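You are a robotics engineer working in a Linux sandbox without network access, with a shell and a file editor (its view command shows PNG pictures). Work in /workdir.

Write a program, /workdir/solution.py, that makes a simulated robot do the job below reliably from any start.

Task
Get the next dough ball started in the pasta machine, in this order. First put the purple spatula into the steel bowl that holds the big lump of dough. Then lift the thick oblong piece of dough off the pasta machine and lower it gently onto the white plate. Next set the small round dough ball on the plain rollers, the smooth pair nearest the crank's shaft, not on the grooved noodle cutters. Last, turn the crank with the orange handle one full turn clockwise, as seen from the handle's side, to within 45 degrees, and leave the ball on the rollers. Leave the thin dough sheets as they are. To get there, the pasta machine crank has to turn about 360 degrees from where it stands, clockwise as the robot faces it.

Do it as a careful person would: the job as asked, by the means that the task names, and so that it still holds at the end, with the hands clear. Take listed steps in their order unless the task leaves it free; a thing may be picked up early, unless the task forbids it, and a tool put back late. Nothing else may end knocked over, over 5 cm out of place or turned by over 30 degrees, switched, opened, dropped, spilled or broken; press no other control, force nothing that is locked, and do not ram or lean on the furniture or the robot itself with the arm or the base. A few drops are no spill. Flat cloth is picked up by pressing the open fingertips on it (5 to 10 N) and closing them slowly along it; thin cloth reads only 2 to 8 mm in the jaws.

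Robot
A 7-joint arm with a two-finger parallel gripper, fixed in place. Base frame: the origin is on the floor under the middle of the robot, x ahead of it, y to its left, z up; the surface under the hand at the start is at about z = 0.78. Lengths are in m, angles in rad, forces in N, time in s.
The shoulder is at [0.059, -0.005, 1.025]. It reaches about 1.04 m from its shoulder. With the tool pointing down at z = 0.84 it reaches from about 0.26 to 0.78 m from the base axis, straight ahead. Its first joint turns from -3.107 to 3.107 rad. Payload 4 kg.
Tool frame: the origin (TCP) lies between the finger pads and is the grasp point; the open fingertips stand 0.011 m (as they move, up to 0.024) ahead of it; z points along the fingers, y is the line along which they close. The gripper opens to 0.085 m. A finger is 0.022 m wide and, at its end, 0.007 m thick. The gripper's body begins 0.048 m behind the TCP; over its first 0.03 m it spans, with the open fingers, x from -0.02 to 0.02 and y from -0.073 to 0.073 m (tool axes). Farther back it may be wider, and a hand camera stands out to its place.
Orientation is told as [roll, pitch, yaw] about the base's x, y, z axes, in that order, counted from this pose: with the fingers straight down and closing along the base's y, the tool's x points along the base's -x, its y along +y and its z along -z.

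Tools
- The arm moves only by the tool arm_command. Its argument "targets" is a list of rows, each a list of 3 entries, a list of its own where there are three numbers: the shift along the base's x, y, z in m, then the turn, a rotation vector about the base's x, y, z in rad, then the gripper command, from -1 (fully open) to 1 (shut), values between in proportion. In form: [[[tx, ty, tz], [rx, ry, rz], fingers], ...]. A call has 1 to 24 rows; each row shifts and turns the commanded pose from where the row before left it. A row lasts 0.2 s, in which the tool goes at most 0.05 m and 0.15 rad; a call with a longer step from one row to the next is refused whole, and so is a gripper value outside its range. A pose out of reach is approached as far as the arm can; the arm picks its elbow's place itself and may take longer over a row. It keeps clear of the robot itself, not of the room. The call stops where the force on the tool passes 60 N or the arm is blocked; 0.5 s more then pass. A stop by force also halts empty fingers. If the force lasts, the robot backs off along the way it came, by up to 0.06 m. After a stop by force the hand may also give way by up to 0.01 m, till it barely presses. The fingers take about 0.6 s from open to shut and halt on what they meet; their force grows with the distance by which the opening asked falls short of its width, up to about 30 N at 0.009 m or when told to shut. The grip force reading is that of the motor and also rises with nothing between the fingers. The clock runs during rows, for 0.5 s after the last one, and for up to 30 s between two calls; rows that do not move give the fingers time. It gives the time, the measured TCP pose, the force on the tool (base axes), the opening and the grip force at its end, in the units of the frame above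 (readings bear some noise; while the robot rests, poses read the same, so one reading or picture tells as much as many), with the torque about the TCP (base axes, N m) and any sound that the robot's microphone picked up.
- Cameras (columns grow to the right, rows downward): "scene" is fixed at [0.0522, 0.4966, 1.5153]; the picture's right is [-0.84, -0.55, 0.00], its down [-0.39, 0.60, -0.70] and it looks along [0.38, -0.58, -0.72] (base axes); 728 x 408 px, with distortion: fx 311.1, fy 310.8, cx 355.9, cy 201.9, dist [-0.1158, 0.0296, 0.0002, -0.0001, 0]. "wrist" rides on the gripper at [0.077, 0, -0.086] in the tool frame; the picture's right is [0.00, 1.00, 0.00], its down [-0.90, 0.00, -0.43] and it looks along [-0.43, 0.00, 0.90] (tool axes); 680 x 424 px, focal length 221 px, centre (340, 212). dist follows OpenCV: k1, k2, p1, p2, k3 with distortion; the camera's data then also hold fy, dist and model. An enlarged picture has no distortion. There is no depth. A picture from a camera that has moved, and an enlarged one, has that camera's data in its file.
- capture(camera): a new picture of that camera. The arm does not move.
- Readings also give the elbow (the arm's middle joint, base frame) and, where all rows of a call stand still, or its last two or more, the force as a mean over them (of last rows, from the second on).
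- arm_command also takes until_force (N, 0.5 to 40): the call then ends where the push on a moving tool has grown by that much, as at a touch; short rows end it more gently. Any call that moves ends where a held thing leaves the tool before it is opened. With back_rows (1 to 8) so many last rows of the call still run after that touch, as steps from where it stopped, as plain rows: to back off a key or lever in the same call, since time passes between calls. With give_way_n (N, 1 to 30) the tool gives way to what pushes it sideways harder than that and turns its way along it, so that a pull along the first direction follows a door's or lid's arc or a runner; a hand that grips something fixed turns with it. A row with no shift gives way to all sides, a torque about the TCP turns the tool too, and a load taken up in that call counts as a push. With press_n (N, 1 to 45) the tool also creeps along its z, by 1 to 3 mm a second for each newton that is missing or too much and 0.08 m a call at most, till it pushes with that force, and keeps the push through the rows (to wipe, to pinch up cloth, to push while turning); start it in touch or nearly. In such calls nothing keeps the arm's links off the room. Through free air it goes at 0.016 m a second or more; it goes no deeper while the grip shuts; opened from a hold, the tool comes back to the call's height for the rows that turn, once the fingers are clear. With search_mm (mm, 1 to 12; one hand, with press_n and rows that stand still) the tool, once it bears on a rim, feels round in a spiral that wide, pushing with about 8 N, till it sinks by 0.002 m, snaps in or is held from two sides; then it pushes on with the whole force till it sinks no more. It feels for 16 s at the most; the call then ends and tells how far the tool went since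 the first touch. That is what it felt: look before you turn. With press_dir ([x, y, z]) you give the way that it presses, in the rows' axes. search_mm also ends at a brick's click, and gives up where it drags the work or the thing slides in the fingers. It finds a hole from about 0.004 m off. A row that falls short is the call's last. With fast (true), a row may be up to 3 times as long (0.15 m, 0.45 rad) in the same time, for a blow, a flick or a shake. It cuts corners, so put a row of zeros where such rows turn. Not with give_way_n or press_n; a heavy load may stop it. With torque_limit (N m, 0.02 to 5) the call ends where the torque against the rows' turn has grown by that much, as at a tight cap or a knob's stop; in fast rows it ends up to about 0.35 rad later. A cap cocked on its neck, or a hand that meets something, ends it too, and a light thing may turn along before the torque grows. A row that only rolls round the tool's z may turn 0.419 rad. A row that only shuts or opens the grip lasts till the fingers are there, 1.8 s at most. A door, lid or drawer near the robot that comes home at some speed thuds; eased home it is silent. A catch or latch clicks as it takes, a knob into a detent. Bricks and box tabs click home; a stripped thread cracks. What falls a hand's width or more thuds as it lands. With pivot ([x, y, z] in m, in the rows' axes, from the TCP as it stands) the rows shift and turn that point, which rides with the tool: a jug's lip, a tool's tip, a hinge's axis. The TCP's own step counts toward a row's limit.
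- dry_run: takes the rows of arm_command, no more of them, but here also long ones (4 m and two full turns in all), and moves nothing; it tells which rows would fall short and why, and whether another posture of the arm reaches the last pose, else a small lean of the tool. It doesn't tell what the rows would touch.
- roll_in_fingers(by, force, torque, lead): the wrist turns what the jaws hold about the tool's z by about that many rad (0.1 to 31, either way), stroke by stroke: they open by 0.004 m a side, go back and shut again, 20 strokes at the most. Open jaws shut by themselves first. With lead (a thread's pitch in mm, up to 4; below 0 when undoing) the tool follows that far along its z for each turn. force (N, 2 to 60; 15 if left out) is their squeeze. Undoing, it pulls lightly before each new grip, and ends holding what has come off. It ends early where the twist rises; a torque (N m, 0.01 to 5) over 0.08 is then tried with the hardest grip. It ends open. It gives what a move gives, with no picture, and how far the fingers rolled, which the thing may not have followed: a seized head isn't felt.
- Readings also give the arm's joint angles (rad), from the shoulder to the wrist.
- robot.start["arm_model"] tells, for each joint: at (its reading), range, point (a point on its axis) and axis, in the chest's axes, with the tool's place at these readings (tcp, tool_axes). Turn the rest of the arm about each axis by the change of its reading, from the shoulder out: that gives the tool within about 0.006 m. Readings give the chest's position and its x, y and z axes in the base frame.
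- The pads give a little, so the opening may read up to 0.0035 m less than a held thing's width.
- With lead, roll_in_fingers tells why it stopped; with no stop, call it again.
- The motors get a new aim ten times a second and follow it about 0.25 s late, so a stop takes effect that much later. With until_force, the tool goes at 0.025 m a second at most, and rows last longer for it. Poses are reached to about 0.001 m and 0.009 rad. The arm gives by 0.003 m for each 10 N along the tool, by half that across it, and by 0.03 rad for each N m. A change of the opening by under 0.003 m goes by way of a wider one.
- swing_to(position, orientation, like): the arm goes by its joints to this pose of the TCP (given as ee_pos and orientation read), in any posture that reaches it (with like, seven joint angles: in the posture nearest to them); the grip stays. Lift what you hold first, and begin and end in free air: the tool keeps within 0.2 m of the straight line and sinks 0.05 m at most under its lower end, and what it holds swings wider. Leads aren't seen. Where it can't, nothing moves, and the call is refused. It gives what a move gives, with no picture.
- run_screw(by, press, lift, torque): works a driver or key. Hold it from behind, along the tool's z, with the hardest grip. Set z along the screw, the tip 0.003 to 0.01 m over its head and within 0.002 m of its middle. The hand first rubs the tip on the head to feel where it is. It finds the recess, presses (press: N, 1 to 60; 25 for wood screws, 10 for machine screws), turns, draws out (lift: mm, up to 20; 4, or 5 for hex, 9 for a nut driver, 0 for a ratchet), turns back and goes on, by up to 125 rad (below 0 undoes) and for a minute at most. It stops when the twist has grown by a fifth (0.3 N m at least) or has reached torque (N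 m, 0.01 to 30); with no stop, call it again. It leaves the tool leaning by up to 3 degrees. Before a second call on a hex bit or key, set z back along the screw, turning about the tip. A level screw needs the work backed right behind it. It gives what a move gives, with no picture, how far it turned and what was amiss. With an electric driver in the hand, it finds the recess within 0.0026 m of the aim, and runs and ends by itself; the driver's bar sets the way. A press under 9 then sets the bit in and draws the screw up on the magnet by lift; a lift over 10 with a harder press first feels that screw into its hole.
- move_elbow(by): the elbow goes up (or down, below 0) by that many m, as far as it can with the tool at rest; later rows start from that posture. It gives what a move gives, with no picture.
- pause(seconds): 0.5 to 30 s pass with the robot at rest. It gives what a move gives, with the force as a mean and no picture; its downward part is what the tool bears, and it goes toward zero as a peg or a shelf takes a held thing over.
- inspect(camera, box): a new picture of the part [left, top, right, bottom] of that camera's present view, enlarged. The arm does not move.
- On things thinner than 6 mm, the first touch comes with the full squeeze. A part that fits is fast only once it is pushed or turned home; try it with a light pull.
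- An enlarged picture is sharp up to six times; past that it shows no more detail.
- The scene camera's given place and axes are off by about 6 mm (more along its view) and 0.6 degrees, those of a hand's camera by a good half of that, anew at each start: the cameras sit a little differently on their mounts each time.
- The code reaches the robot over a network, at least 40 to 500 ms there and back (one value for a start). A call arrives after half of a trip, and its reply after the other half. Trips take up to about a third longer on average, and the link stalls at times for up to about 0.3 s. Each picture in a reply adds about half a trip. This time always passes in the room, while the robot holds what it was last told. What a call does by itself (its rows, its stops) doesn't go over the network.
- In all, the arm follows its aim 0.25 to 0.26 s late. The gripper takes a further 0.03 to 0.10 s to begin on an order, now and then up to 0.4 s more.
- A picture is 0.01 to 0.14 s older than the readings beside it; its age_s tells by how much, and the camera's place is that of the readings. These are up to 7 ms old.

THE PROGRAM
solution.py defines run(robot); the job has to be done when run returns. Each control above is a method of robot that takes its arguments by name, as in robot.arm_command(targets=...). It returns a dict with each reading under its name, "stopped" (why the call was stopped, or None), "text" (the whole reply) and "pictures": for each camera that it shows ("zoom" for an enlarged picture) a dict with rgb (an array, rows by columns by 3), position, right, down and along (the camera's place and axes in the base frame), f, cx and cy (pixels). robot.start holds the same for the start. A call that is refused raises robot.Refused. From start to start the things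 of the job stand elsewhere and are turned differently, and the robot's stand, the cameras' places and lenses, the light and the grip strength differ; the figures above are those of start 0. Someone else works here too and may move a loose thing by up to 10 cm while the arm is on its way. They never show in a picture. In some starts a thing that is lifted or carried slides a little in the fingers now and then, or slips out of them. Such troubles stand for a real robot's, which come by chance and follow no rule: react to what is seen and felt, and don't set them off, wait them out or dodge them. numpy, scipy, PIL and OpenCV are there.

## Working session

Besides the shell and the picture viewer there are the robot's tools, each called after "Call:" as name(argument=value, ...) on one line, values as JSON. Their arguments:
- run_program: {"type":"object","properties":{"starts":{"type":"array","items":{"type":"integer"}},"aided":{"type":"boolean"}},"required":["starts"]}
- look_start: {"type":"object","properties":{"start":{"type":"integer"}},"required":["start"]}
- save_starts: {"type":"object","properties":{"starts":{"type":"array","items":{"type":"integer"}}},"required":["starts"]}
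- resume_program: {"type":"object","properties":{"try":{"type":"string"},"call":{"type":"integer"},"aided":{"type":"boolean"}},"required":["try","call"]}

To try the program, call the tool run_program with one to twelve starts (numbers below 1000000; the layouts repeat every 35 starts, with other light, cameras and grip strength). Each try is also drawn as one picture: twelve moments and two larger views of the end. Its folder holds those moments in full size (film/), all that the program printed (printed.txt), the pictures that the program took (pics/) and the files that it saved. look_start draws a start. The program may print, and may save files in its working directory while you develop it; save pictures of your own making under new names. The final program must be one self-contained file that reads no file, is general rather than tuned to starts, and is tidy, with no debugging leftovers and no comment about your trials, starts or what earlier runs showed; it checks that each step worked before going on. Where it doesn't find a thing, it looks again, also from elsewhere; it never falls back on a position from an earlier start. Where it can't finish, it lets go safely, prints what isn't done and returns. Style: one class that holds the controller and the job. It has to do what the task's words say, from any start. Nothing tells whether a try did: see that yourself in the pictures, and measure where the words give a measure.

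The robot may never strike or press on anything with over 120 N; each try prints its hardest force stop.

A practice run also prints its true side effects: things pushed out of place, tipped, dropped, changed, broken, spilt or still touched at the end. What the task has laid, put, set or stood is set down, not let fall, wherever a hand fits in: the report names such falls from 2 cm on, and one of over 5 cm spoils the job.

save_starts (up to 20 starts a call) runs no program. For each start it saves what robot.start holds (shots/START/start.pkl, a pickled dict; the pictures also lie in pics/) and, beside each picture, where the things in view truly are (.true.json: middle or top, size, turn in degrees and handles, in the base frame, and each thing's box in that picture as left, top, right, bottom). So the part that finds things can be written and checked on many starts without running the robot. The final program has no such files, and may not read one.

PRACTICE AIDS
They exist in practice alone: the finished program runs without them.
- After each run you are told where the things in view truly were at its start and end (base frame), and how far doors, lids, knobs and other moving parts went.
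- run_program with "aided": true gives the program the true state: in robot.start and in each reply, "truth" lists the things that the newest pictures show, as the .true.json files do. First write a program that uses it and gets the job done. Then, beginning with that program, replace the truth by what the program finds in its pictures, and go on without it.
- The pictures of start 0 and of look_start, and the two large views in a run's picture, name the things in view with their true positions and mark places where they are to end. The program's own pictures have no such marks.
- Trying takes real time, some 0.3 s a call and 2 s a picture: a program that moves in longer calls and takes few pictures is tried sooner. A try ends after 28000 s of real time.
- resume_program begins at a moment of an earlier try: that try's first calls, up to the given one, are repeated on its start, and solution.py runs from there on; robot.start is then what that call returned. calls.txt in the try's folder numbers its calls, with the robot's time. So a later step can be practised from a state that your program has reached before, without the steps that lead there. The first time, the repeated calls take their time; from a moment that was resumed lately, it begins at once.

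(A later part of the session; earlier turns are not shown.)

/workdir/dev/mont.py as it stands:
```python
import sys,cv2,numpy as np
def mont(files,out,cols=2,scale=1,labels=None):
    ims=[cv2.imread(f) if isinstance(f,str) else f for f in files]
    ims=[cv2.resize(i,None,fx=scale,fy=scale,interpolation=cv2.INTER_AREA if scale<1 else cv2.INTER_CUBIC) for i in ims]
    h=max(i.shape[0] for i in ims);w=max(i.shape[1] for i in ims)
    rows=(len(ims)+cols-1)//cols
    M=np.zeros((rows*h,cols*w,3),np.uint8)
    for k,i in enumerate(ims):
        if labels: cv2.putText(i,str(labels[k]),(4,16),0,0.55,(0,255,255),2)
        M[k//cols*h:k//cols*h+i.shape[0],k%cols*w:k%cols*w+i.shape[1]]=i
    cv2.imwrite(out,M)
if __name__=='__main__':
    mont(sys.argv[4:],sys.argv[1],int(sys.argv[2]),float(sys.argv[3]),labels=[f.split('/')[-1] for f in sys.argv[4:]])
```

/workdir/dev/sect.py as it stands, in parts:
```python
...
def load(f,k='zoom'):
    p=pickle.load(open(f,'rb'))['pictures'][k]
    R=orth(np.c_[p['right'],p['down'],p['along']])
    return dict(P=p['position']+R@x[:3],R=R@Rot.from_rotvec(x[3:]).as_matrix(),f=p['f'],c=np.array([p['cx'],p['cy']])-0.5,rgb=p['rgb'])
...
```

View /workdir/dev/a.png

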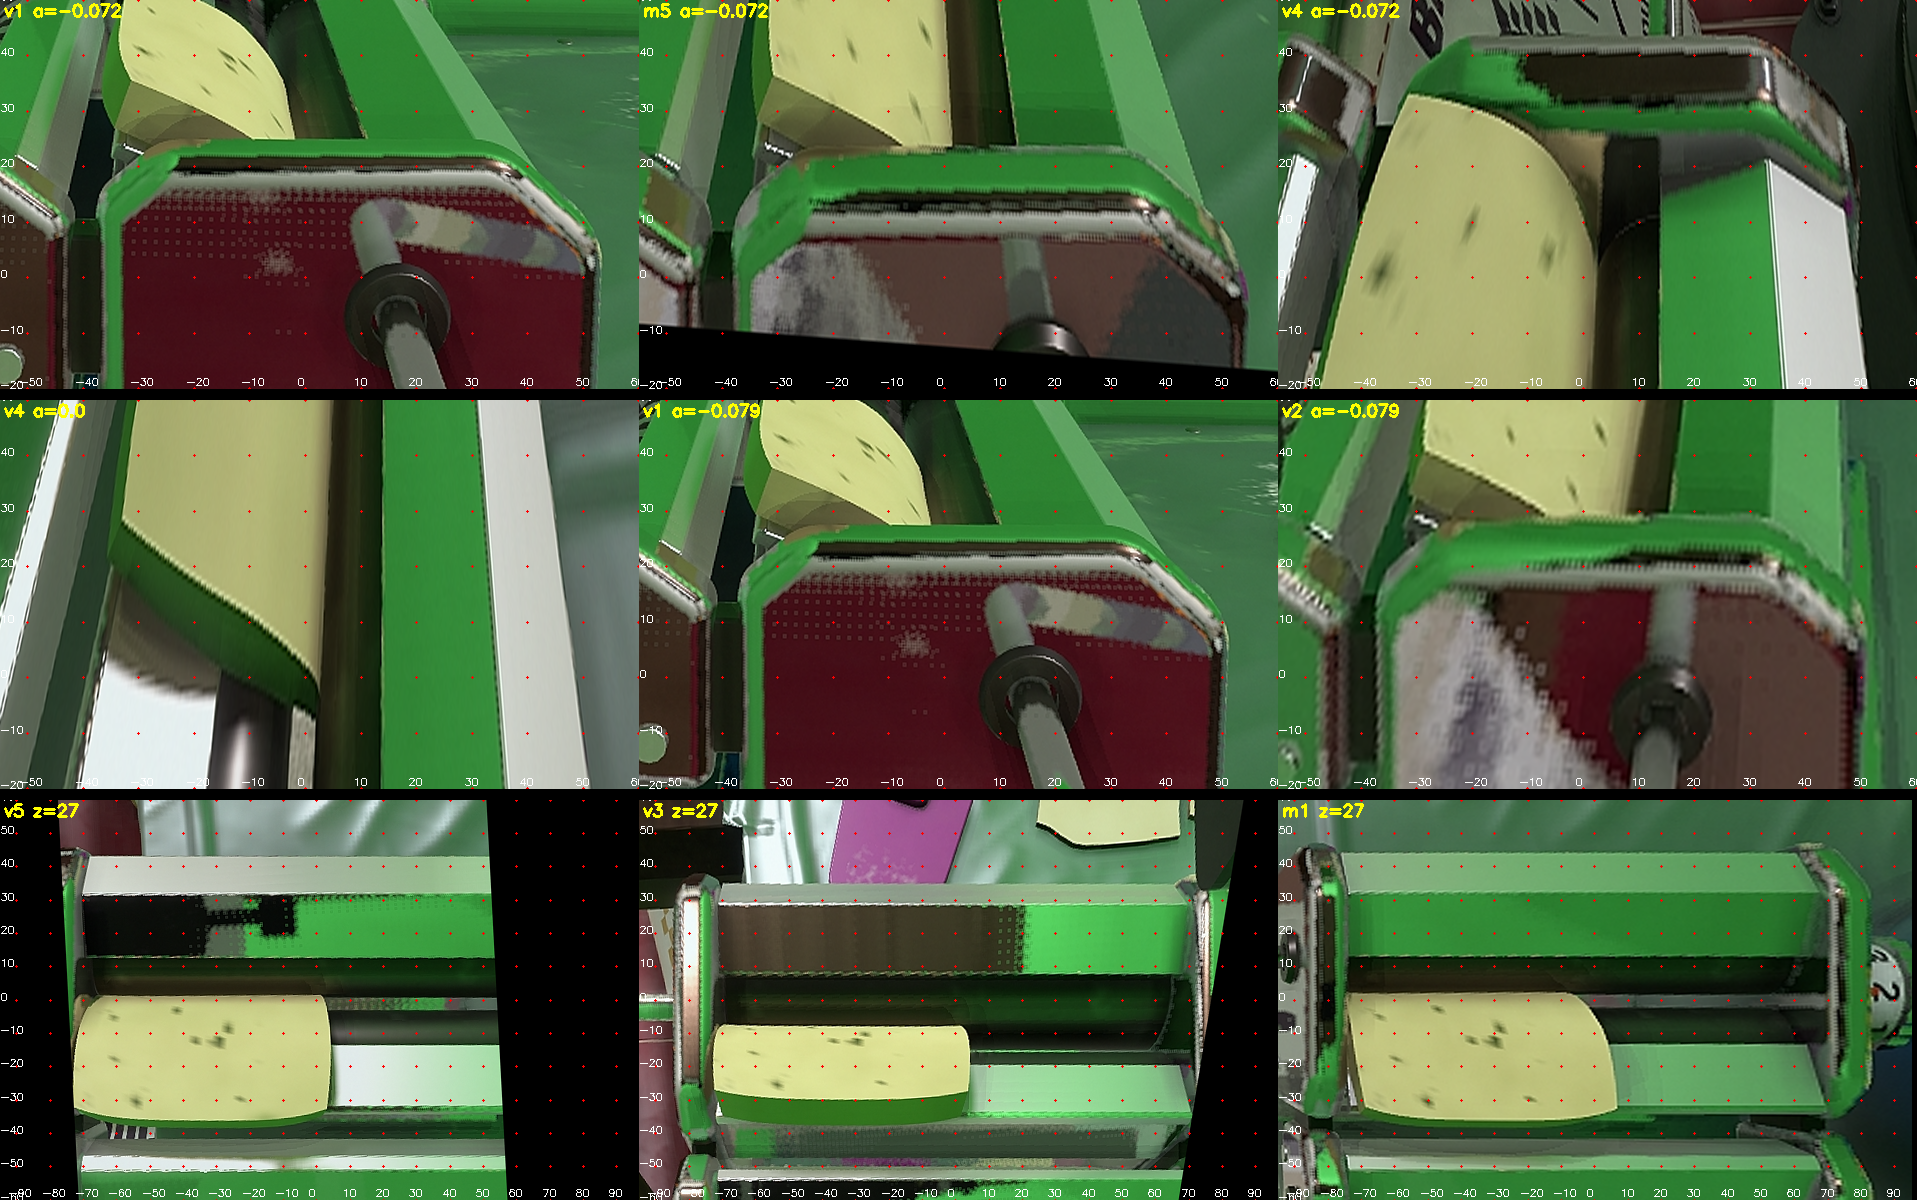

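```bash
cd /workdir; cat > dev/ctl.py <<'E'
import numpy as np, cv2, pickle
from scipy.spatial.transform import Rotation as Rot
from scipy.optimize import least_squares
DOWN=np.diag([-1.,1.,-1.]); UP=np.array([0,0,1.])
def turn(v): return Rot.from_rotvec(v).as_matrix()
def rotvec(R): return Rot.from_matrix(R).as_rotvec()
def unit(v): v=np.asarray(v,float); return v/np.linalg.norm(v)
def wrap(a): return (a+np.pi)%(2*np.pi)-np.pi
def tool(spin,tilt=(0,0,0)): return turn(tilt)@turn([0,0,spin])@DOWN
def split(R):
    c=np.cross(-UP,R[:,2]); s=np.linalg.norm(c)
    tilt=c*np.arctan2(s,-R[2,2])/max(s,1e-9)
    Y=turn(-tilt)@R@DOWN
    return np.arctan2(Y[1,0],Y[0,0]),tilt
def tip(w): return 0.011+0.94*(np.sqrt(0.0571**2-(w/2-0.0049)**2)-0.043)
class C:
    def __init__(s,robot):
        s.r=robot; s.T={}; s.A=[]; s.note(robot.start); s.sync(); s.g=1-2*min(s.width,0.085)/0.085
        s.model=robot.start.get('arm_model') or pickle.load(open('/workdir/shots/0/start.pkl','rb'))['arm_model']
    def note(s,r):
        if r.get('truth'):
            s.A=r['truth']
            for t in r['truth']: s.T[t['name']]=t
        if 'ee_pos' in r:
            s.p=np.array(r['ee_pos']); s.R=Rot.from_euler('xyz',r['orientation']).as_matrix()@DOWN
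            s.width=r['width']; s.q=np.array(r['joint angles']); s.F=np.array(r['contact_force']); s.last=r
        return r
    def sync(s): s.cp,s.cR=s.p.copy(),s.R.copy()
    def fk(s,q):
        m=s.model; p=np.array(m['tcp']); R=np.array(m['tool_axes']).T
        for i in range(6,-1,-1):
            T=turn(unit(m['axis'][i])*(q[i]-m['at'][i])); p=T@(p-m['point'][i])+m['point'][i]; R=T@R
        return p+[0,0,1.0247],R
    def ik(s,p,R):
        az=np.arctan2(p[1],p[0]-0.06); sp,_=split(R)
        q0=np.array([-az,0.5,0,1.3,0,1.3,wrap(sp-az-np.pi)])
        lo,hi=np.array(s.model['range']).T
        def res(q):
            a,b=s.fk(q); return np.r_[(a-p)*10,rotvec(b@R.T)*3,q[2]*0.03]
        r=least_squares(res,np.clip(q0,lo+0.06,hi-0.06),bounds=(lo+0.05,hi-0.05))
        return r.x,np.linalg.norm(r.fun[:6])/10
    def swing(s,p,R):
        q,e=s.ik(np.array(p),R)
        r=s.note(s.r.swing_to(position=list(p),orientation=list(Rot.from_matrix(R@DOWN).as_euler('xyz')),like=list(q)))
        s.cp,s.cR=np.array(p,float),R
        s.log('swing',r); print('   like',np.round(q,2),round(e,4)); return r
    def log(s,w,r):
        print(w,r['clock'],r['ee_pos'],'err',np.round((s.p-s.cp)*1000,1),np.round(rotvec(s.R@s.cR.T),3),'F',r['contact_force'],r['ft_torque'],'w',r['width'],r['finger_force'],'q',np.round(s.q,2).tolist(),r['stopped'] or '',[(k,v) for k,v in r.items() if k not in KEYS] or '')
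    def follow(s,poses,**k):
        for i in range(0,len(poses),24):
            rows=[];p,R=s.cp,s.cR
            for P in poses[i:i+24]:
                if len(P)>2: s.g=float(P[2])
                rows.append([(P[0]-p).tolist(),rotvec(P[1]@R.T).tolist(),s.g]); p,R=P[:2]
            r=s.note(s.r.arm_command(targets=rows,**k)); s.cp,s.cR=p,R
            s.log('mv',r)
            if r['stopped']: s.sync(); return r
        return r
    def line(s,p,R=None,step=0.04,astep=0.12):
        R=s.cR if R is None else R; p=np.array(p,float)
        s0,t0=split(s.cR); s1,t1=split(R)
        if abs(wrap(s1-s0))<1e-3: s1=s0+wrap(s1-s0)
        else:
            a0=np.arctan2(s.cp[1],s.cp[0]-0.06); a1=np.arctan2(p[1],p[0]-0.06)
            s0=a0+np.pi+wrap(s0-a0-np.pi); s1=a1+np.pi+wrap(s1-a1-np.pi)
        n=int(max(1,np.ceil(np.linalg.norm(p-s.cp)/step),np.ceil((abs(s1-s0)+np.linalg.norm(t1-t0))/astep)))
        return [(s.cp+(p-s.cp)*u,tool(s0+(s1-s0)*u,t0+(t1-t0)*u)) for u in np.arange(1,n+1)/n]
    def go(s,p,R=None,w=None,step=0.04,fine=0,**k):
        if w is not None: s.g=1-2*w/0.085
        R=s.cR if R is None else R
        r=s.follow(s.line(p,R,step),**k)
        for i in range(fine):
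            if r['stopped'] or (np.linalg.norm(s.p-p)<0.0006 and np.linalg.norm(rotvec(R@s.R.T))<0.01): break
            r=s.follow([(s.cp+p-s.p,R@s.R.T@s.cR)])
        return r
    def by(s,d,**k): return s.go(s.cp+d,**k)
    def grip(s,w,n=1):
        s.g=max(-1,min(1,1-2*w/0.085)); return s.follow([(s.cp,s.cR)]*n)
    def save(s,name,r):
        for k,p in r['pictures'].items(): cv2.imwrite(f'{name}_{k}.png',p['rgb'][...,::-1])
        pickle.dump(dict(r,ee=(s.p,s.R,s.width)),open(f'{name}.pkl','wb'))
    def cap(s,name,cam='wrist'):
        r=s.note(s.r.capture(camera=cam)); s.save(name,r); return r
    def zoom(s,name,P,half,cam='wrist'):
        if cam=='wrist':
            c=dict(position=s.p+s.R@[0.077,0,-0.086],right=s.R@[0,1,0],down=s.R@[-0.903,0,-0.43],along=s.R@[-0.43,0,0.903],f=221,cx=340,cy=212); H,W=424,680
        else:
            if not hasattr(s,'sc'): s.sc=s.r.capture(camera='scene')['pictures']['scene']
            c=s.sc; H,W=408,728
        d=np.array(P)-c['position']; z=d@c['along']
        x,y=(d@c['right'])/z,(d@c['down'])/z
        if cam=='scene': r2=x*x+y*y; k=1+c['dist'][0]*r2+c['dist'][1]*r2*r2; x*=k;y*=k
        u=c['cx']+c['f']*x; v=c['cy']+c['f']*y
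        h=half*c['f']/z
        box=[max(0,u-h*1.5),max(0,v-h),min(W,u+h*1.5),min(H,v+h)]
        r=s.note(s.r.inspect(camera=cam,box=[int(b) for b in box])); s.save(name,r)
        return r
    def machine(s):
        t=s.T['pasta machine rollers']; M=turn([0,0,np.radians(t['yaw']+90)]); O=np.array(t['top'])-[0,0,0.013]
        return M,O,np.radians(t['yaw']+90)
KEYS={'stopped','text','clock','ee_pos','orientation','contact_force','ft_torque','width','finger_force','joint angles','elbow',"joints allow a turn about the tool's z of",'chest position','chest axes','truth','pictures'}
E
cat > solution.py <<'E'
import sys; sys.path.insert(0,'/workdir/dev')
from ctl import *
def run(robot):
    b=C(robot); M,O,yaw=b.machine(); W=lambda *q: O+M@np.array(q)/1000
    b.swing([0.45,-0.2,1.12],tool(np.pi-0.4))
    R=tool(yaw+np.pi/2)
    P=lambda: print('   piece',b.T['flattened dough piece'])
    b.go(W(-34,-27,100),R,fine=2); b.zoom('a0',W(-34,-20,25),0.06)
    b.go(W(-34,-27,30+11),R,fine=2,step=0.01); b.zoom('a1',W(-34,-20,25),0.05); P()
    for w in (0.080,0.076,0.072,0.068,0.064):
        b.go(W(-34,-27,26.5+tip(w)*1000),w=w); b.grip(w,2); P()
        b.zoom(f'g{int(w*1000)}',W(-34,-20,25),0.05)
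    b.by(M@[0,-0.008,0.012],step=0.003); b.zoom('l1',b.p,0.05); P()
    b.by(M@[0,-0.0,0.04],step=0.01); b.zoom('l2',b.p,0.05); P()
    b.zoom('l2s',b.p,0.07,'scene')
E
```

```text
(no output)
```

Call:
run_program(starts=[0], aided=true)

```text
start 0: the program ran to its end; ended at 38 s after 30 calls; force stops 0; side effects: none; picture: runs/004_start0/film.png
truly, at the start (base frame, m): purple spatula middle [0.599, -0.142, 0.784], turned 69.0 degrees; floury dough bowl middle [0.646, 0.18, 0.827], turned 153.0 degrees; flattened dough piece middle [0.532, -0.397, 0.901]; side plate middle [0.329, 0.061, 0.79], turned -25.0 degrees; dough ball middle [0.864, 0.057, 0.795]; pasta machine rollers top [0.566, -0.384, 0.893], turned -93.0 degrees; pasta machine crank middle [0.503, -0.345, 0.871], turned to -0.0 degrees (shut 0.0, open 360.0)
truly, at the end (base frame, m): purple spatula middle [0.599, -0.142, 0.784], turned 69.0 degrees; floury dough bowl middle [0.646, 0.18, 0.827], turned 153.0 degrees; flattened dough piece middle [0.531, -0.396, 0.9]; side plate middle [0.329, 0.061, 0.79], turned -25.0 degrees; dough ball middle [0.864, 0.057, 0.795]; pasta machine rollers top [0.566, -0.384, 0.893], turned -93.0 degrees; pasta machine crank middle [0.503, -0.345, 0.871], turned to -0.6 degrees (shut 0.0, open 360.0); left wide noodle roller middle [0.563, -0.45, 0.887], turned to 0.0 degrees (shut 0.0, open 360.0); plain roller middle [0.566, -0.398, 0.88], turned to -0.6 degrees (shut 0.0, open 360.0); right wide noodle roller middle [0.562, -0.467, 0.887], turned to 0.0 degrees (shut 0.0, open 360.0); left fine noodle roller middle [0.561, -0.485, 0.887], turned to 0.0 degrees (shut 0.0, open 360.0); right fine noodle roller middle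 [0.56, -0.502, 0.887], turned to 0.0 degrees (shut 0.0, open 360.0); thickness dial middle [0.668, -0.386, 0.88], turned to 45.0 degrees (shut 0.0, open 270.0); baking powder lid middle [0.75, -0.435, 0.884], turned 100.0 degrees; baking powder tub middle [0.75, -0.435, 0.835], turned 100.0 degrees; dried celery packet middle [0.771, -0.382, 0.807]
truly, parts that move: pasta machine crank turns from 0 (shut) to 360 (open) degrees: -0 at the start, -0.6 to -0 on the way, -0.6 at the end; plain roller turns from 0 (shut) to 360 (open) degrees: -0 at the start, -0.6 to -0 on the way, -0.6 at the end; left wide noodle roller turns from 0 (shut) to 360 (open) degrees: 0 at the start, 0 to 0 on the way, 0 at the end; right wide noodle roller turns from 0 (shut) to 360 (open) degrees: 0 at the start, 0 to 0 on the way, 0 at the end; right fine noodle roller turns from 0 (shut) to 360 (open) degrees: 0 at the start, 0 to 0 on the way, 0 at the end; thickness dial turns from 0 (shut) to 270 (open) degrees: 45 at the start, 45 to 45 on the way, 45 at the end; left fine noodle roller turns from 0 (shut) to 360 (open) degrees: 0 at the start, 0 to 0 on the way, 0 at the end
rr [-2.5  0.4 -0.2] [-0.001  0.009  0.003] F [-2.0, -0.3, 3.6] [-0.03, 0.11, 0.01] w 0.0734 1.2 q [-0.6, 0.85, 0.28, 0.96, -0.21, 1.36, -0.79]  
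mv 27.2 [0.5281, -0.4088, 0.922] err [-2.5  0.4 -0.1] [-0.001  0.009  0.003] F [-1.6, -0.7, 2.8] [0.04, 0.17, 0.0] w 0.0734 2.1 q [-0.6, 0.85, 0.28, 0.96, -0.21, 1.36, -0.79]  [('mean force', [-1.2, -0.41, 2.64])]
   piece {'name': 'flattened dough piece', 'centre': [0.531, -0.397, 0.9], 'corners': [[0.567, -0.381, 0.885], [0.498, -0.378, 0.888], [0.494, -0.413, 0.909], [0.562, -0.418, 0.91]], 'top_z': 0.915}
mv 29.0 [0.5306, -0.4079, 0.9215] err [-0.   1.3 -1.8] [ 0.005 -0.     0.002] F [1.9, 1.4, -1.3] [0.01, -0.1, 0.02] w 0.0686 0.0 q [-0.61, 0.85, 0.28, 0.96, -0.22, 1.35, -0.79]  
mv 30.1 [0.5301, -0.4084, 0.9227] err [-0.5  0.8 -0.6] [ 0.004 -0.     0.001] F [1.9, 0.5, -1.0] [0.06, -0.05, -0.05] w 0.0686 0.0 q [-0.61, 0.85, 0.28, 0.96, -0.22, 1.35, -0.79]  [('mean force', [2.57, 0.73, -0.89])]
   piece {'name': 'flattened dough piece', 'centre': [0.532, -0.396, 0.9], 'corners': [[0.568, -0.382, 0.889], [0.498, -0.378, 0.888], [0.499, -0.414, 0.908], [0.562, -0.418, 0.91]], 'top_z': 0.915}
mv 31.9 [0.5301, -0.409, 0.9245] err [-0.5  0.2  0.2] [ 0.004 -0.     0.001] F [1.8, 0.4, 0.3] [-0.01, -0.03, 0.02] w 0.0645 0.0 q [-0.61, 0.85, 0.28, 0.95, -0.22, 1.36, -0.79]  
mv 33.1 [0.53, -0.4091, 0.9242] err [-0.6  0.1 -0.1] [ 0.004 -0.     0.001] F [2.2, 0.5, 0.7] [0.03, 0.0, 0.01] w 0.0645 0.0 q [-0.61, 0.85, 0.28, 0.95, -0.22, 1.36, -0.79]  [('mean force', [1.58, 0.38, 1.15])]
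   piece {'name': 'flattened dough piece', 'centre': [0.531, -0.397, 0.9], 'corners': [[0.567, -0.381, 0.884], [0.498, -0.378, 0.888], [0.499, -0.414, 0.908], [0.56, -0.418, 0.91]], 'top_z': 0.915}
mv 35.2 [0.5298, -0.4176, 0.9359] err [-0.4 -0.4 -0.4] [ 0.004 -0.     0.001] F [-0.4, 0.0, 0.3] [0.03, -0.02, -0.04] w 0.0645 0.0 q [-0.62, 0.86, 0.28, 0.89, -0.22, 1.41, -0.78]  
   piece {'name': 'flattened dough piece', 'centre': [0.531, -0.396, 0.9], 'corners': [[0.567, -0.381, 0.884], [0.498, -0.377, 0.888], [0.498, -0.414, 0.908], [0.561, -0.418, 0.91]], 'top_z': 0.915}
mv 37.3 [0.5292, -0.4163, 0.9766] err [-1.   0.9  0.3] [ 0.004 -0.     0.001] F [-0.5, 0.1, 0.1] [0.02, -0.01, -0.01] w 0.0645 0.1 q [-0.63, 0.84, 0.28, 0.8, -0.22, 1.52, -0.8]  
   piece {'name': 'flattened dough piece', 'centre': [0.531, -0.396, 0.9], 'corners': [[0.567, -0.381, 0.884], [0.498, -0.377, 0.888], [0.498, -0.414, 0.908], [0.561, -0.418, 0.91]], 'top_z': 0.915}
```

```bash
cd /workdir/runs/004_start0; grep -v piece printed.txt | cut -c1-230 | head -14; python ../../dev/mont.py ../../dev/a.png 3 0.7 a0_zoom.png a1_zoom.png g80_zoom.png g76_zoom.png g72_zoom.png g68_zoom.png g64_zoom.png l1_zoom.png l2_zoom.png
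```

```text
swing 9.3 [0.4499, -0.2003, 1.1199] err [-0.1 -0.3 -0.1] [-0.002 -0.    -0.002] F [0.0, 0.2, -0.1] [0.01, 0.06, 0.0] w 0.0851 0.0 q [-0.48, 0.3, 0.0, 1.27, 0.0, 1.58, 0.08]  
   like [-0.48  0.3   0.    1.26  0.    1.58  0.08] 0.0
mv 12.3 [0.5301, -0.4093, 0.9789] err [-0.5 -0.1 -1.1] [ 0.     0.002 -0.005] F [0.7, -0.5, -0.1] [0.0, 0.01, -0.02] w 0.0851 0.1 q [-0.61, 0.83, 0.29, 0.82, -0.21, 1.52, -0.81]  
mv 13.2 [0.5299, -0.4091, 0.9804] err [-1.3 -0.  -0.7] [-0.002  0.004  0.   ] F [0.4, 0.2, 0.2] [0.0, 0.0, 0.03] w 0.0851 0.0 q [-0.61, 0.83, 0.28, 0.82, -0.21, 1.52, -0.8]  
mv 14.1 [0.5315, -0.4092, 0.9804] err [-0.4 -0.  -0.3] [ 0.001 -0.001 -0.002] F [0.1, -0.9, -0.4] [-0.05, 0.01, 0.01] w 0.0851 0.0 q [-0.62, 0.83, 0.28, 0.81, -0.22, 1.52, -0.8]  
mv 16.4 [0.5293, -0.4078, 0.9192] err [-1.3  1.4 -1.8] [ 0.     0.003 -0.003] F [0.1, 0.1, -0.2] [0.0, 0.01, -0.01] w 0.0851 0.1 q [-0.6, 0.86, 0.28, 0.96, -0.21, 1.35, -0.79]  
mv 17.4 [0.5305, -0.4102, 0.9216] err [-1.5  0.4 -1.2] [0.    0.005 0.004] F [0.1, -0.3, -0.2] [0.0, 0.0, 0.02] w 0.0851 0.1 q [-0.61, 0.86, 0.28, 0.94, -0.21, 1.36, -0.78]  
mv 18.3 [0.5313, -0.4098, 0.9215] err [-0.8 -0.2 -0.7] [ 0.005 -0.     0.001] F [-0.1, 0.4, 0.5] [0.0, -0.01, 0.01] w 0.0851 0.1 q [-0.61, 0.86, 0.28, 0.95, -0.22, 1.36, -0.79]  
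mv 20.1 [0.5293, -0.4091, 0.9198] err [-1.3  0.1  0.4] [0.003 0.002 0.003] F [0.7, 0.4, 1.6] [-0.01, 0.04, 0.03] w 0.0806 0.7 q [-0.61, 0.86, 0.28, 0.96, -0.22, 1.35, -0.78]  
mv 21.3 [0.5293, -0.4091, 0.9198] err [-1.3  0.1  0.4] [0.003 0.002 0.003] F [1.4, 0.0, 2.0] [0.01, 0.06, 0.03] w 0.0806 0.0 q [-0.61, 0.86, 0.28, 0.96, -0.22, 1.35, -0.78]  [('mean force', [0.78, -0.53, 1.64])]
mv 23.1 [0.5281, -0.4089, 0.9211] err [-2.5  0.3  0.3] [-0.001  0.003  0.003] F [0.0, -1.1, 3.6] [-0.01, 0.15, 0.02] w 0.0772 1.6 q [-0.6, 0.85, 0.28, 0.96, -0.22, 1.35, -0.78]  
mv 24.2 [0.5281, -0.4089, 0.9211] err [-2.5  0.3  0.3] [-0.001  0.003  0.003] F [-0.4, -1.2, 2.4] [0.05, 0.13, 0.04] w 0.0772 1.1 q [-0.6, 0.85, 0.28, 0.96, -0.22, 1.35, -0.78]  [('mean force', [-0.13, -1.29, 2.91])]
mv 26.0 [0.5281, -0.4088, 0.9219] err [-2.5  0.4 -0.2] [-0.001  0.009  0.003] F [-2.0, -0.3, 3.6] [-0.03, 0.11, 0.01] w 0.0734 1.2 q [-0.6, 0.85, 0.28, 0.96, -0.21, 1.36, -0.79]  
mv 27.2 [0.5281, -0.4088, 0.922] err [-2.5  0.4 -0.1] [-0.001  0.009  0.003] F [-1.6, -0.7, 2.8] [0.04, 0.17, 0.0] w 0.0734 2.1 q [-0.6, 0.85, 0.28, 0.96, -0.21, 1.36, -0.79]  [('mean force', [-1.2, -0.41, 2.64])]
```

View /workdir/dev/a.png

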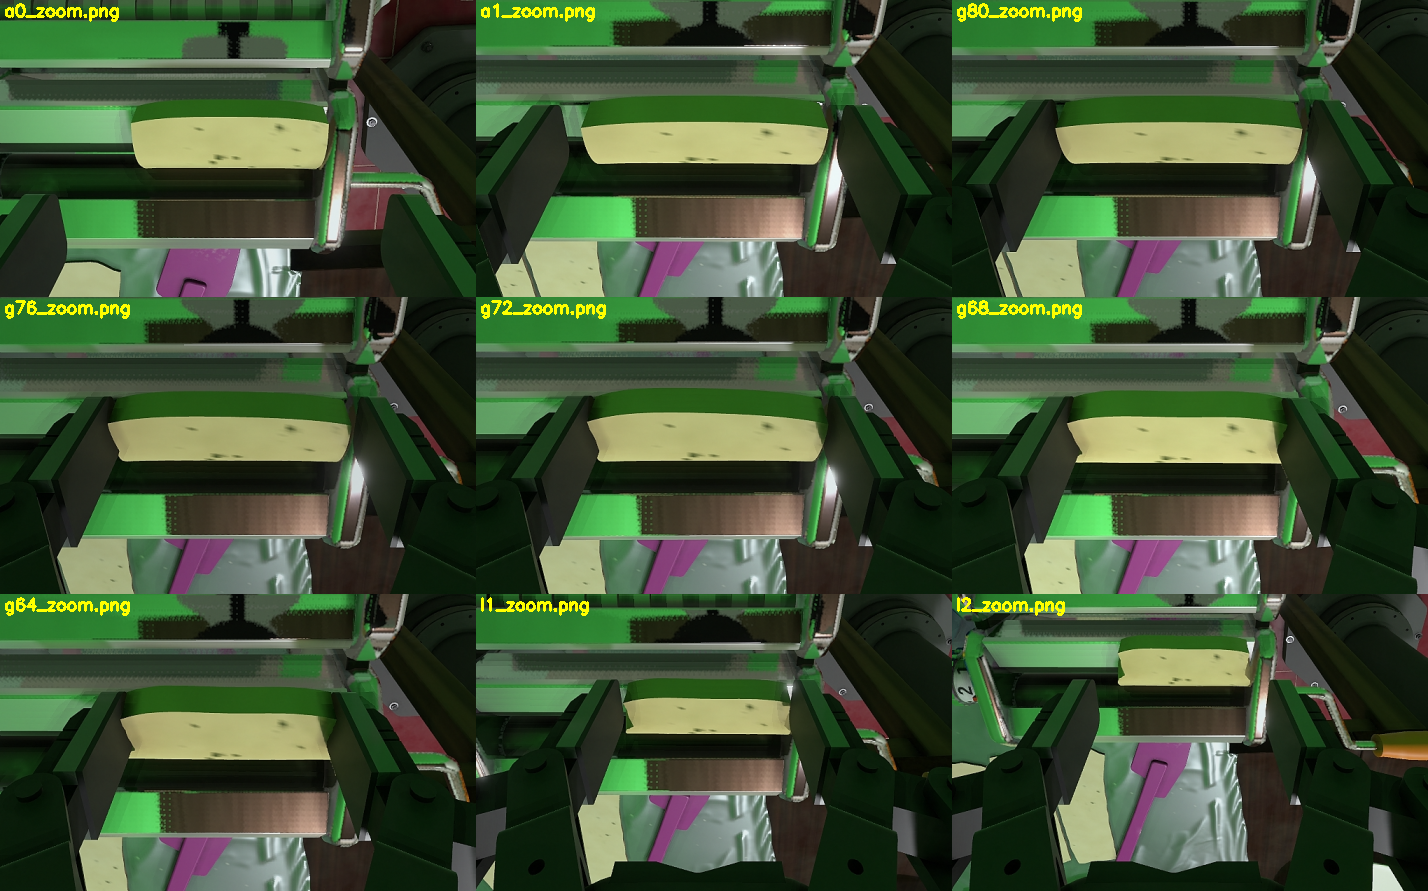

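```bash
cd /workdir; cat >> dev/ctl.py <<'E'
def variant():
    f='/workdir/dev/count.txt'
    n=int(open(f).read()); open(f,'w').write(str(n+1)); return n
E
echo 0 > dev/count.txt; chmod 666 dev/count.txt
cat > solution.py <<'E'
import sys; sys.path.insert(0,'/workdir/dev')
from ctl import *
def run(robot):
    b=C(robot); M,O,yaw=b.machine(); W=lambda *q: O+M@np.array(q)/1000
    key=round(robot.start['ee_pos'][0],3)
    tilt,w0,w1,cb,h={0.365:(20,46,26,-18.5,4.5),0.359:(20,46,16,-18.5,4.5),0.424:(10,46,20,-18.5,6)}[key]
    b.go([0.45,-0.2,1.12],tool(np.pi-0.4))
    R=tool(yaw+np.pi,-M[:,0]*np.radians(tilt))
    P=lambda: print('   piece',b.T['flattened dough piece'])
    tp=W(-34,cb,16.3-0.4*(cb+13.3)+h); G=tp-R[:,2]*tip(w0/1000)
    b.go(G-R[:,2]*0.05,R,w=w0/1000,fine=1); b.zoom('a0',W(-34,-20,25),0.06)
    b.go(G,R,fine=2,step=0.01); b.zoom('a1',W(-34,-20,25),0.05); P()
    for i,w in enumerate(np.linspace(w0,w1,4)[1:]):
        b.grip(w/1000,2); P()
        b.zoom(f'g{i}',W(-34,-20,25),0.05)
    b.by(M@[0.003,-0.005,0.012],step=0.003); b.zoom('l1',b.p,0.05); P()
    b.by(M@[0,-0.0,0.06],step=0.01); b.zoom('l2',b.p,0.05); P()
    pl=np.array(b.T['side plate']['centre'])
    b.go([0.55,-0.2,0.98],tool(yaw+np.pi),step=0.03)
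    b.go([pl[0],pl[1],0.88],step=0.03); b.zoom('l3',b.p,0.05); P()
    b.zoom('l3s',b.p,0.06,'scene')
    b.go([pl[0],pl[1],0.80],until_force=2); b.zoom('p0',b.p,0.05); P()
    b.grip(0.05); P(); b.by([0,0,0.06]); b.zoom('p1',pl,0.05); P()
E
cat > dev/last.sh <<'E'
#!/bin/bash
ls -d /workdir/runs/* | tail -n $1
E
chmod +x dev/last.sh
```

```text
(no output)
```

Call:
run_program(starts=[0,2,3], aided=true)

```text
start 0: the program ran to its end; ended at 35 s after 28 calls; force stops 0; side effects: none; picture: runs/005_start0/film.png
truly, at the start (base frame, m): purple spatula middle [0.599, -0.142, 0.784], turned 69.0 degrees; floury dough bowl middle [0.646, 0.18, 0.827], turned 153.0 degrees; flattened dough piece middle [0.532, -0.397, 0.901]; side plate middle [0.329, 0.061, 0.79], turned -25.0 degrees; dough ball middle [0.864, 0.057, 0.795]; pasta machine rollers top [0.566, -0.384, 0.893], turned -93.0 degrees; pasta machine crank middle [0.503, -0.345, 0.871], turned to -0.0 degrees (shut 0.0, open 360.0)
truly, at the end (base frame, m): purple spatula middle [0.599, -0.142, 0.784], turned 69.0 degrees; floury dough bowl middle [0.646, 0.18, 0.827], turned 153.0 degrees; flattened dough piece middle [0.534, -0.396, 0.901]; side plate middle [0.359, 0.004, 0.79], turned -35.0 degrees; dough ball middle [0.864, 0.057, 0.795]; pasta machine crank middle [0.503, -0.345, 0.871], turned to -0.3 degrees (shut 0.0, open 360.0); dough lump middle [0.657, 0.166, 0.827]; dough sheet middle [0.676, -0.135, 0.782]
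truly, parts that move: pasta machine crank turns from 0 (shut) to 360 (open) degrees: -0 at the start, -0.3 to -0 on the way, -0.3 at the end; plain roller turns from 0 (shut) to 360 (open) degrees: -0 at the start, -0.3 to -0 on the way, -0.3 at the end; left wide noodle roller turns from 0 (shut) to 360 (open) degrees: 0 at the start, 0 to 0 on the way, 0 at the end; right wide noodle roller turns from 0 (shut) to 360 (open) degrees: 0 at the start, 0 to 0 on the way, 0 at the end; right fine noodle roller turns from 0 (shut) to 360 (open) degrees: 0 at the start, 0 to 0 on the way, 0 at the end; left fine noodle roller turns from 0 (shut) to 360 (open) degrees: 0 at the start, 0 to 0 on the way, 0 at the end
.382, 0.89], [0.499, -0.378, 0.889], [0.497, -0.415, 0.909], [0.568, -0.418, 0.909]], 'top_z': 0.916}
mv 22.3 [0.5334, -0.3944, 0.9839] err [-1.1  0.2 -0.7] [ 0.002 -0.     0.002] F [0.0, -0.1, 0.6] [-0.02, 0.02, 0.05] w 0.0255 0.1 q [-0.51, 0.65, 0.06, 1.18, 0.29, 1.14, 0.41]  
   piece {'name': 'flattened dough piece', 'centre': [0.534, -0.396, 0.901], 'corners': [[0.57, -0.381, 0.888], [0.499, -0.378, 0.888], [0.497, -0.414, 0.909], [0.568, -0.417, 0.909]], 'top_z': 0.915}
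mv 24.8 [0.55, -0.2003, 0.9793] err [ 0.  -0.3 -0.7] [-0.003 -0.002  0.004] F [-0.2, 0.3, -0.3] [0.05, 0.01, 0.0] w 0.0255 0.1 q [-0.43, 0.57, -0.07, 1.29, 0.04, 1.28, 0.31]  
mv 27.9 [0.3291, 0.0612, 0.8805] err [0.1 0.2 0.5] [-0.003 -0.002  0.002] F [-0.4, 0.1, -0.1] [-0.03, -0.05, 0.04] w 0.0255 0.0 q [0.05, 0.2, -0.2, 2.28, 0.07, 0.66, -0.35]  
   piece {'name': 'flattened dough piece', 'centre': [0.534, -0.396, 0.901], 'corners': [[0.57, -0.381, 0.888], [0.499, -0.378, 0.888], [0.497, -0.414, 0.909], [0.568, -0.417, 0.909]], 'top_z': 0.915}
mv 32.4 [0.3288, 0.0595, 0.8212] err [-0.2 -1.5 21.2] [0.    0.    0.004] F [0.4, -0.8, 1.8] [0.03, 0.01, -0.01] w 0.0255 0.1 q [0.09, 0.37, -0.15, 2.36, 0.13, 0.42, -0.41] stopped in row 2: the force on the tool changed by as much as was asked; the commanded pose now lies on the row's line, as far along as the tool got [('stopped in row 2', "the force on the tool changed by as much as was asked; the commanded pose now lies on the row's line, as far along as the tool got")]
   piece {'name': 'flattened dough piece', 'centre': [0.534, -0.396, 0.901], 'corners': [[0.57, -0.381, 0.888], [0.499, -0.378, 0.888], [0.497, -0.414, 0.909], [0.568, -0.417, 0.909]], 'top_z': 0.915}
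mv 33.9 [0.3292, 0.0595, 0.8203] err [ 0.4  0.  -0.9] [ 0.     0.    -0.002] F [0.7, -0.2, 2.0] [0.03, 0.0, -0.05] w 0.0504 0.0 q [0.09, 0.37, -0.15, 2.36, 0.14, 0.42, -0.41]  [('mean force', [0.5, -0.55, 0.85])]
   piece {'name': 'flattened dough piece', 'centre': [0.534, -0.396, 0.901], 'corners': [[0.57, -0.381, 0.888], [0.499, -0.378, 0.888], [0.497, -0.414, 0.909], [0.568, -0.417, 0.909]], 'top_z': 0.915}
mv 35.0 [0.3292, 0.061, 0.881] err [ 0.4  1.5 -0.2] [-0.    -0.002 -0.002] F [-0.6, -1.1, -0.2] [0.0, 0.0, 0.0] w 0.0504 0.1 q [0.05, 0.2, -0.2, 2.28, 0.06, 0.66, -0.34]  
   piece {'name': 'flattened dough piece', 'centre': [0.534, -0.396, 0.901], 'corners': [[0.57, -0.381, 0.888], [0.499, -0.378, 0.888], [0.497, -0.414, 0.909], [0.568, -0.417, 0.909]], 'top_z': 0.915}

start 2: the program ran to its end; ended at 32 s after 28 calls; force stops 0; side effects: none; picture: runs/005_start2/film.png
truly, at the start (base frame, m): purple spatula middle [0.45, -0.196, 0.784], turned 149.0 degrees; floury dough bowl middle [0.628, 0.122, 0.827], turned 12.0 degrees; flattened dough piece middle [0.532, -0.447, 0.901]; side plate middle [0.334, 0.155, 0.79], turned -77.0 degrees; dough ball middle [0.864, 0.007, 0.795]; pasta machine rollers top [0.566, -0.434, 0.893], turned -93.0 degrees; pasta machine crank middle [0.503, -0.395, 0.871], turned to -0.0 degrees (shut 0.0, open 360.0); plain roller middle [0.566, -0.448, 0.88], turned to -0.0 degrees (shut 0.0, open 360.0); left wide noodle roller middle [0.563, -0.5, 0.887], turned to 0.0 degrees (shut 0.0, open 360.0); right wide noodle roller middle [0.562, -0.517, 0.887], turned to 0.0 degrees (shut 0.0, open 360.0); left fine noodle roller middle [0.561, -0.535, 0.887], turned to 0.0 degrees (shut 0.0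, open 360.0); right fine noodle roller middle [0.56, -0.552, 0.887], turned to 0.0 degrees (shut 0.0, open 360.0); thickness dial middle [0.668, -0.436, 0.88], turned to 45.0 degrees (shut 0.0, open 270.0)
truly, at the end (base frame, m): purple spatula middle [0.45, -0.196, 0.784], turned 149.0 degrees; floury dough bowl middle [0.628, 0.122, 0.827], turned 12.0 degrees; flattened dough piece middle [0.337, 0.162, 0.792]; side plate middle [0.334, 0.155, 0.79], turned -77.0 degrees; dough ball middle [0.864, 0.007, 0.795]; pasta machine rollers top [0.566, -0.434, 0.893], turned -93.0 degrees; pasta machine crank middle [0.503, -0.395, 0.871], turned to -0.3 degrees (shut 0.0, open 360.0); dough lump middle [0.611, 0.126, 0.827]
truly, parts that move: pasta machine crank turns from 0 (shut) to 360 (open) degrees: -0 at the start, -0.3 to -0 on the way, -0.3 at the end; plain roller turns from 0 (shut) to 360 (open) degrees: -0 at the start, -0.3 to -0 on the way, -0.3 at the end; left wide noodle roller turns from 0 (shut) to 360 (open) degrees: 0 at the start, 0 to 0 on the way, 0 at the end; right wide noodle roller turns from 0 (shut) to 360 (open) degrees: 0 at the start, 0 to 0 on the way, 0 at the end; left fine noodle roller turns from 0 (shut) to 360 (open) degrees: 0 at the start, 0 to 0 on the way, 0 at the end; right fine noodle roller turns from 0 (shut) to 360 (open) degrees: 0 at the start, 0 to 0 on the way, 0 at the end; thickness dial turns from 0 (shut) to 270 (open) degrees: 45 at the start, 45 to 45 on the way, 45 at the end
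 0.909], 'corners': [[0.571, -0.437, 0.895], [0.5, -0.433, 0.896], [0.497, -0.468, 0.919], [0.573, -0.47, 0.917]], 'top_z': 0.925}
mv 19.2 [0.5329, -0.4486, 0.9928] err [0.8 0.2 1.9] [-0.004 -0.002  0.   ] F [0.7, -0.8, 0.0] [0.0, 0.01, -0.03] w 0.0149 0.6 q [-0.65, 0.73, -0.07, 1.03, 0.37, 1.22, 0.45]  
   piece {'name': 'flattened dough piece', 'centre': [0.535, -0.452, 0.97], 'corners': [[0.571, -0.44, 0.953], [0.5, -0.434, 0.955], [0.497, -0.467, 0.981], [0.573, -0.471, 0.978]], 'top_z': 0.987}
mv 21.9 [0.5526, -0.2009, 0.983] err [ 2.6 -0.9  3. ] [ 0.002 -0.     0.006] F [0.7, -0.8, -0.6] [0.02, -0.03, -0.01] w 0.0149 1.2 q [-0.52, 0.59, -0.24, 1.26, 0.14, 1.3, 0.24]  
mv 25.6 [0.3349, 0.1546, 0.8785] err [ 0.9 -0.4 -1.5] [-0.002  0.     0.004] F [-0.3, 0.5, -0.9] [-0.01, 0.01, 0.0] w 0.0149 1.2 q [0.21, 0.3, -0.36, 2.16, 0.17, 0.7, -0.74]  
   piece {'name': 'flattened dough piece', 'centre': [0.337, 0.159, 0.855], 'corners': [[0.373, 0.175, 0.842], [0.302, 0.18, 0.846], [0.299, 0.141, 0.866], [0.373, 0.136, 0.859]], 'top_z': 0.873}
mv 29.6 [0.3355, 0.1546, 0.8152] err [ 1.5 -0.4 15.2] [0.    0.    0.004] F [0.4, -0.4, -0.4] [0.01, -0.01, 0.02] w 0.0149 0.5 q [0.27, 0.46, -0.3, 2.24, 0.29, 0.48, -0.85] stopped in row 2: the force on the tool changed by as much as was asked; the commanded pose now lies on the row's line, as far along as the tool got [('stopped in row 2', "the force on the tool changed by as much as was asked; the commanded pose now lies on the row's line, as far along as the tool got")]
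   piece {'name': 'flattened dough piece', 'centre': [0.338, 0.161, 0.794], 'corners': [[0.376, 0.181, 0.789], [0.302, 0.185, 0.789], [0.3, 0.14, 0.801], [0.374, 0.136, 0.795]], 'top_z': 0.809}
mv 30.7 [0.3357, 0.1545, 0.8162] err [ 0.2 -0.1  1. ] [0. 0. 0.] F [0.5, 0.7, -0.4] [-0.01, -0.01, -0.01] w 0.0498 0.1 q [0.27, 0.46, -0.3, 2.24, 0.29, 0.48, -0.85]  [('mean force', [-0.14, -0.01, 0.38])]
   piece {'name': 'flattened dough piece', 'centre': [0.337, 0.162, 0.792], 'corners': [[0.376, 0.182, 0.789], [0.302, 0.188, 0.789], [0.299, 0.141, 0.793], [0.373, 0.137, 0.794]], 'top_z': 0.806}
mv 31.7 [0.3346, 0.1572, 0.8768] err [-0.9  2.6  1.6] [-0.    -0.001 -0.   ] F [0.4, 0.5, -0.1] [0.0, 0.01, 0.0] w 0.0498 0.0 q [0.2, 0.31, -0.38, 2.16, 0.18, 0.7, -0.76]  
   piece {'name': 'flattened dough piece', 'centre': [0.337, 0.162, 0.792], 'corners': [[0.376, 0.182, 0.789], [0.302, 0.188, 0.789], [0.299, 0.141, 0.793], [0.373, 0.137, 0.794]], 'top_z': 0.806}

start 3: the program ran to its end; ended at 33 s after 27 calls; force stops 0; side effects: none; picture: runs/005_start3/film.png
truly, at the start (base frame, m): purple spatula middle [0.536, -0.233, 0.784], turned -83.0 degrees; floury dough bowl middle [0.629, 0.109, 0.827], turned 107.0 degrees; flattened dough piece middle [0.532, -0.447, 0.901]; side plate middle [0.289, 0.089, 0.79], turned -179.0 degrees; dough ball middle [0.864, 0.007, 0.795]; pasta machine rollers top [0.566, -0.434, 0.893], turned -93.0 degrees; pasta machine crank middle [0.503, -0.395, 0.871], turned to -0.0 degrees (shut 0.0, open 360.0); plain roller middle [0.566, -0.448, 0.88], turned to -0.0 degrees (shut 0.0, open 360.0); dough sheet middle [0.676, -0.185, 0.782]; left wide noodle roller middle [0.563, -0.5, 0.887], turned to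 0.0 degrees (shut 0.0, open 360.0); thickness dial middle [0.668, -0.436, 0.88], turned to 45.0 degrees (shut 0.0, open 270.0); right wide noodle roller middle [0.562, -0.517, 0.887], turned to 0.0 degrees (shut 0.0, open 360.0); dough lump middle [0.627, 0.092, 0.827]; left fine noodle roller middle [0.561, -0.535, 0.887], turned to 0.0 degrees (shut 0.0, open 360.0)
truly, at the end (base frame, m): purple spatula middle [0.536, -0.233, 0.784], turned -83.0 degrees; floury dough bowl middle [0.629, 0.109, 0.827], turned 107.0 degrees; flattened dough piece middle [0.515, -0.449, 0.907]; side plate middle [0.289, 0.089, 0.79], turned -179.0 degrees; dough ball middle [0.864, 0.007, 0.795]; pasta machine rollers top [0.566, -0.434, 0.893], turned -93.0 degrees; pasta machine crank middle [0.503, -0.395, 0.871], turned to -0.3 degrees (shut 0.0, open 360.0); dough lump middle [0.627, 0.092, 0.827]
truly, parts that move: pasta machine crank turns from 0 (shut) to 360 (open) degrees: -0 at the start, -0.3 to -0 on the way, -0.3 at the end; plain roller turns from 0 (shut) to 360 (open) degrees: -0 at the start, -0.3 to -0 on the way, -0.3 at the end; left wide noodle roller turns from 0 (shut) to 360 (open) degrees: 0 at the start, 0 to 0 on the way, 0 at the end; thickness dial turns from 0 (shut) to 270 (open) degrees: 45 at the start, 45 to 45 on the way, 45 at the end; right wide noodle roller turns from 0 (shut) to 360 (open) degrees: 0 at the start, 0 to 0 on the way, 0 at the end; left fine noodle roller turns from 0 (shut) to 360 (open) degrees: 0 at the start, 0 to 0 on the way, 0 at the end; right fine noodle roller turns from 0 (shut) to 360 (open) degrees: 0 at the start, 0 to 0 on the way, 0 at the end
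ers': [[0.569, -0.436, 0.895], [0.5, -0.433, 0.895], [0.496, -0.466, 0.92], [0.568, -0.47, 0.919]], 'top_z': 0.927}
mv 20.1 [0.5331, -0.4528, 0.9967] err [-1.8 -1.1 -1.7] [-0.002 -0.001  0.005] F [0.3, -0.3, -0.2] [0.0, -0.02, -0.01] w 0.0205 0.0 q [-0.65, 0.81, 0.14, 0.8, 0.03, 1.42, 0.69]  
   piece {'name': 'flattened dough piece', 'centre': [0.515, -0.449, 0.907], 'corners': [[0.548, -0.43, 0.89], [0.483, -0.421, 0.913], [0.476, -0.466, 0.915], [0.549, -0.471, 0.91]], 'top_z': 0.918}
mv 22.8 [0.5489, -0.2, 0.9811] err [-1.1  0.   1.1] [-0.006  0.002  0.002] F [-0.2, 0.3, 0.2] [0.02, 0.05, 0.0] w 0.0205 0.0 q [-0.35, 0.57, 0.07, 1.29, -0.03, 1.28, 0.37]  
mv 26.2 [0.2875, 0.0881, 0.8798] err [-1.5 -0.9 -0.2] [-0.006  0.     0.004] F [0.0, 0.4, -0.5] [-0.07, -0.02, -0.01] w 0.0205 0.0 q [0.24, 0.14, -0.14, 2.36, 0.04, 0.64, -0.46]  
   piece {'name': 'flattened dough piece', 'centre': [0.515, -0.449, 0.907], 'corners': [[0.548, -0.43, 0.89], [0.483, -0.421, 0.913], [0.476, -0.466, 0.915], [0.549, -0.471, 0.91]], 'top_z': 0.918}
mv 30.6 [0.288, 0.0874, 0.8102] err [-1.  -1.6 10.2] [-0.001  0.002  0.002] F [0.1, 0.1, 1.2] [0.02, 0.0, -0.01] w 0.0205 0.1 q [0.29, 0.36, -0.09, 2.46, 0.1, 0.32, -0.52] stopped in row 2: the force on the tool changed by as much as was asked; the commanded pose now lies on the row's line, as far along as the tool got [('stopped in row 2', "the force on the tool changed by as much as was asked; the commanded pose now lies on the row's line, as far along as the tool got")]
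   piece {'name': 'flattened dough piece', 'centre': [0.515, -0.449, 0.907], 'corners': [[0.548, -0.43, 0.89], [0.483, -0.421, 0.913], [0.476, -0.466, 0.915], [0.549, -0.471, 0.91]], 'top_z': 0.918}
mv 31.9 [0.288, 0.0874, 0.8102] err [0. 0. 0.] [ 0.     0.001 -0.   ] F [1.0, 0.6, 0.5] [0.03, 0.02, -0.01] w 0.0503 0.0 q [0.29, 0.36, -0.09, 2.46, 0.1, 0.32, -0.52]  [('mean force', [0.32, 0.01, 0.13])]
   piece {'name': 'flattened dough piece', 'centre': [0.515, -0.449, 0.907], 'corners': [[0.548, -0.43, 0.89], [0.483, -0.421, 0.913], [0.476, -0.466, 0.915], [0.549, -0.471, 0.91]], 'top_z': 0.918}
mv 32.9 [0.2885, 0.0881, 0.8711] err [0.5 0.7 0.9] [-0.    -0.002 -0.   ] F [0.4, -0.5, -0.7] [-0.04, 0.0, 0.03] w 0.0503 0.0 q [0.24, 0.17, -0.14, 2.38, 0.04, 0.6, -0.46]  
   piece {'name': 'flattened dough piece', 'centre': [0.515, -0.449, 0.907], 'corners': [[0.548, -0.43, 0.89], [0.483, -0.421, 0.913], [0.476, -0.466, 0.915], [0.549, -0.471, 0.91]], 'top_z': 0.918}
```

```bash
cd /workdir/runs/; python ../dev/mont.py ../dev/a.png 4 0.6 005_start2/{a1,g0,g2,l2,l3,l3s,p0,p1}_zoom.png 005_start3/{a1,g2,l1,l2}_zoom.png; grep -v piece 005_start2/printed.txt | cut -c1-140 | sed -n 4,12p
```

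```text
mv 10.1 [0.5324, -0.4426, 0.9252] err [0.9 0.8 2.1] [ 0.003 -0.    -0.   ] F [-1.6, 0.8, 1.0] [0.05, 0.0, -0.02] w 0.0467 0.0 q [-0.65, 0.77
mv 10.9 [0.5326, -0.4438, 0.9251] err [2.1 0.3 4.2] [ 0.003 -0.     0.003] F [1.0, -0.1, 4.2] [0.13, -0.07, -0.06] w 0.0467 0.4 q [-0.65, 0.
mv 11.7 [0.5325, -0.4438, 0.9251] err [ 3.1 -0.1  6.2] [ 0.003 -0.002  0.005] F [1.6, 0.8, 6.4] [0.22, 0.03, -0.04] w 0.0467 0.8 q [-0.65, 0
mv 13.0 [0.5305, -0.4437, 0.9209] err [ 1.1 -0.   2. ] [ 0.     0.003 -0.003] F [0.0, 1.0, 2.1] [0.04, -0.01, -0.07] w 0.0366 0.1 q [-0.65, 
mv 14.3 [0.5303, -0.4448, 0.9217] err [ 0.9 -1.1  2.8] [-0.004 -0.001  0.001] F [1.2, -1.0, 4.0] [0.05, -0.02, 0.07] w 0.0247 5.9 q [-0.65, 
mv 15.6 [0.531, -0.442, 0.9214] err [1.6 1.7 2.5] [-0.001 -0.004  0.003] F [0.8, 2.4, 3.8] [0.09, 0.03, 0.0] w 0.0152 2.9 q [-0.65, 0.76, -0
mv 17.3 [0.5334, -0.449, 0.9306] err [ 1.3 -0.2 -0.3] [-0.002  0.    -0.001] F [-0.3, -0.2, -0.8] [-0.04, -0.02, -0.02] w 0.0149 1.8 q [-0.6
mv 19.2 [0.5329, -0.4486, 0.9928] err [0.8 0.2 1.9] [-0.004 -0.002  0.   ] F [0.7, -0.8, 0.0] [0.0, 0.01, -0.03] w 0.0149 0.6 q [-0.65, 0.73
mv 21.9 [0.5526, -0.2009, 0.983] err [ 2.6 -0.9  3. ] [ 0.002 -0.     0.006] F [0.7, -0.8, -0.6] [0.02, -0.03, -0.01] w 0.0149 1.2 q [-0.52,
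```

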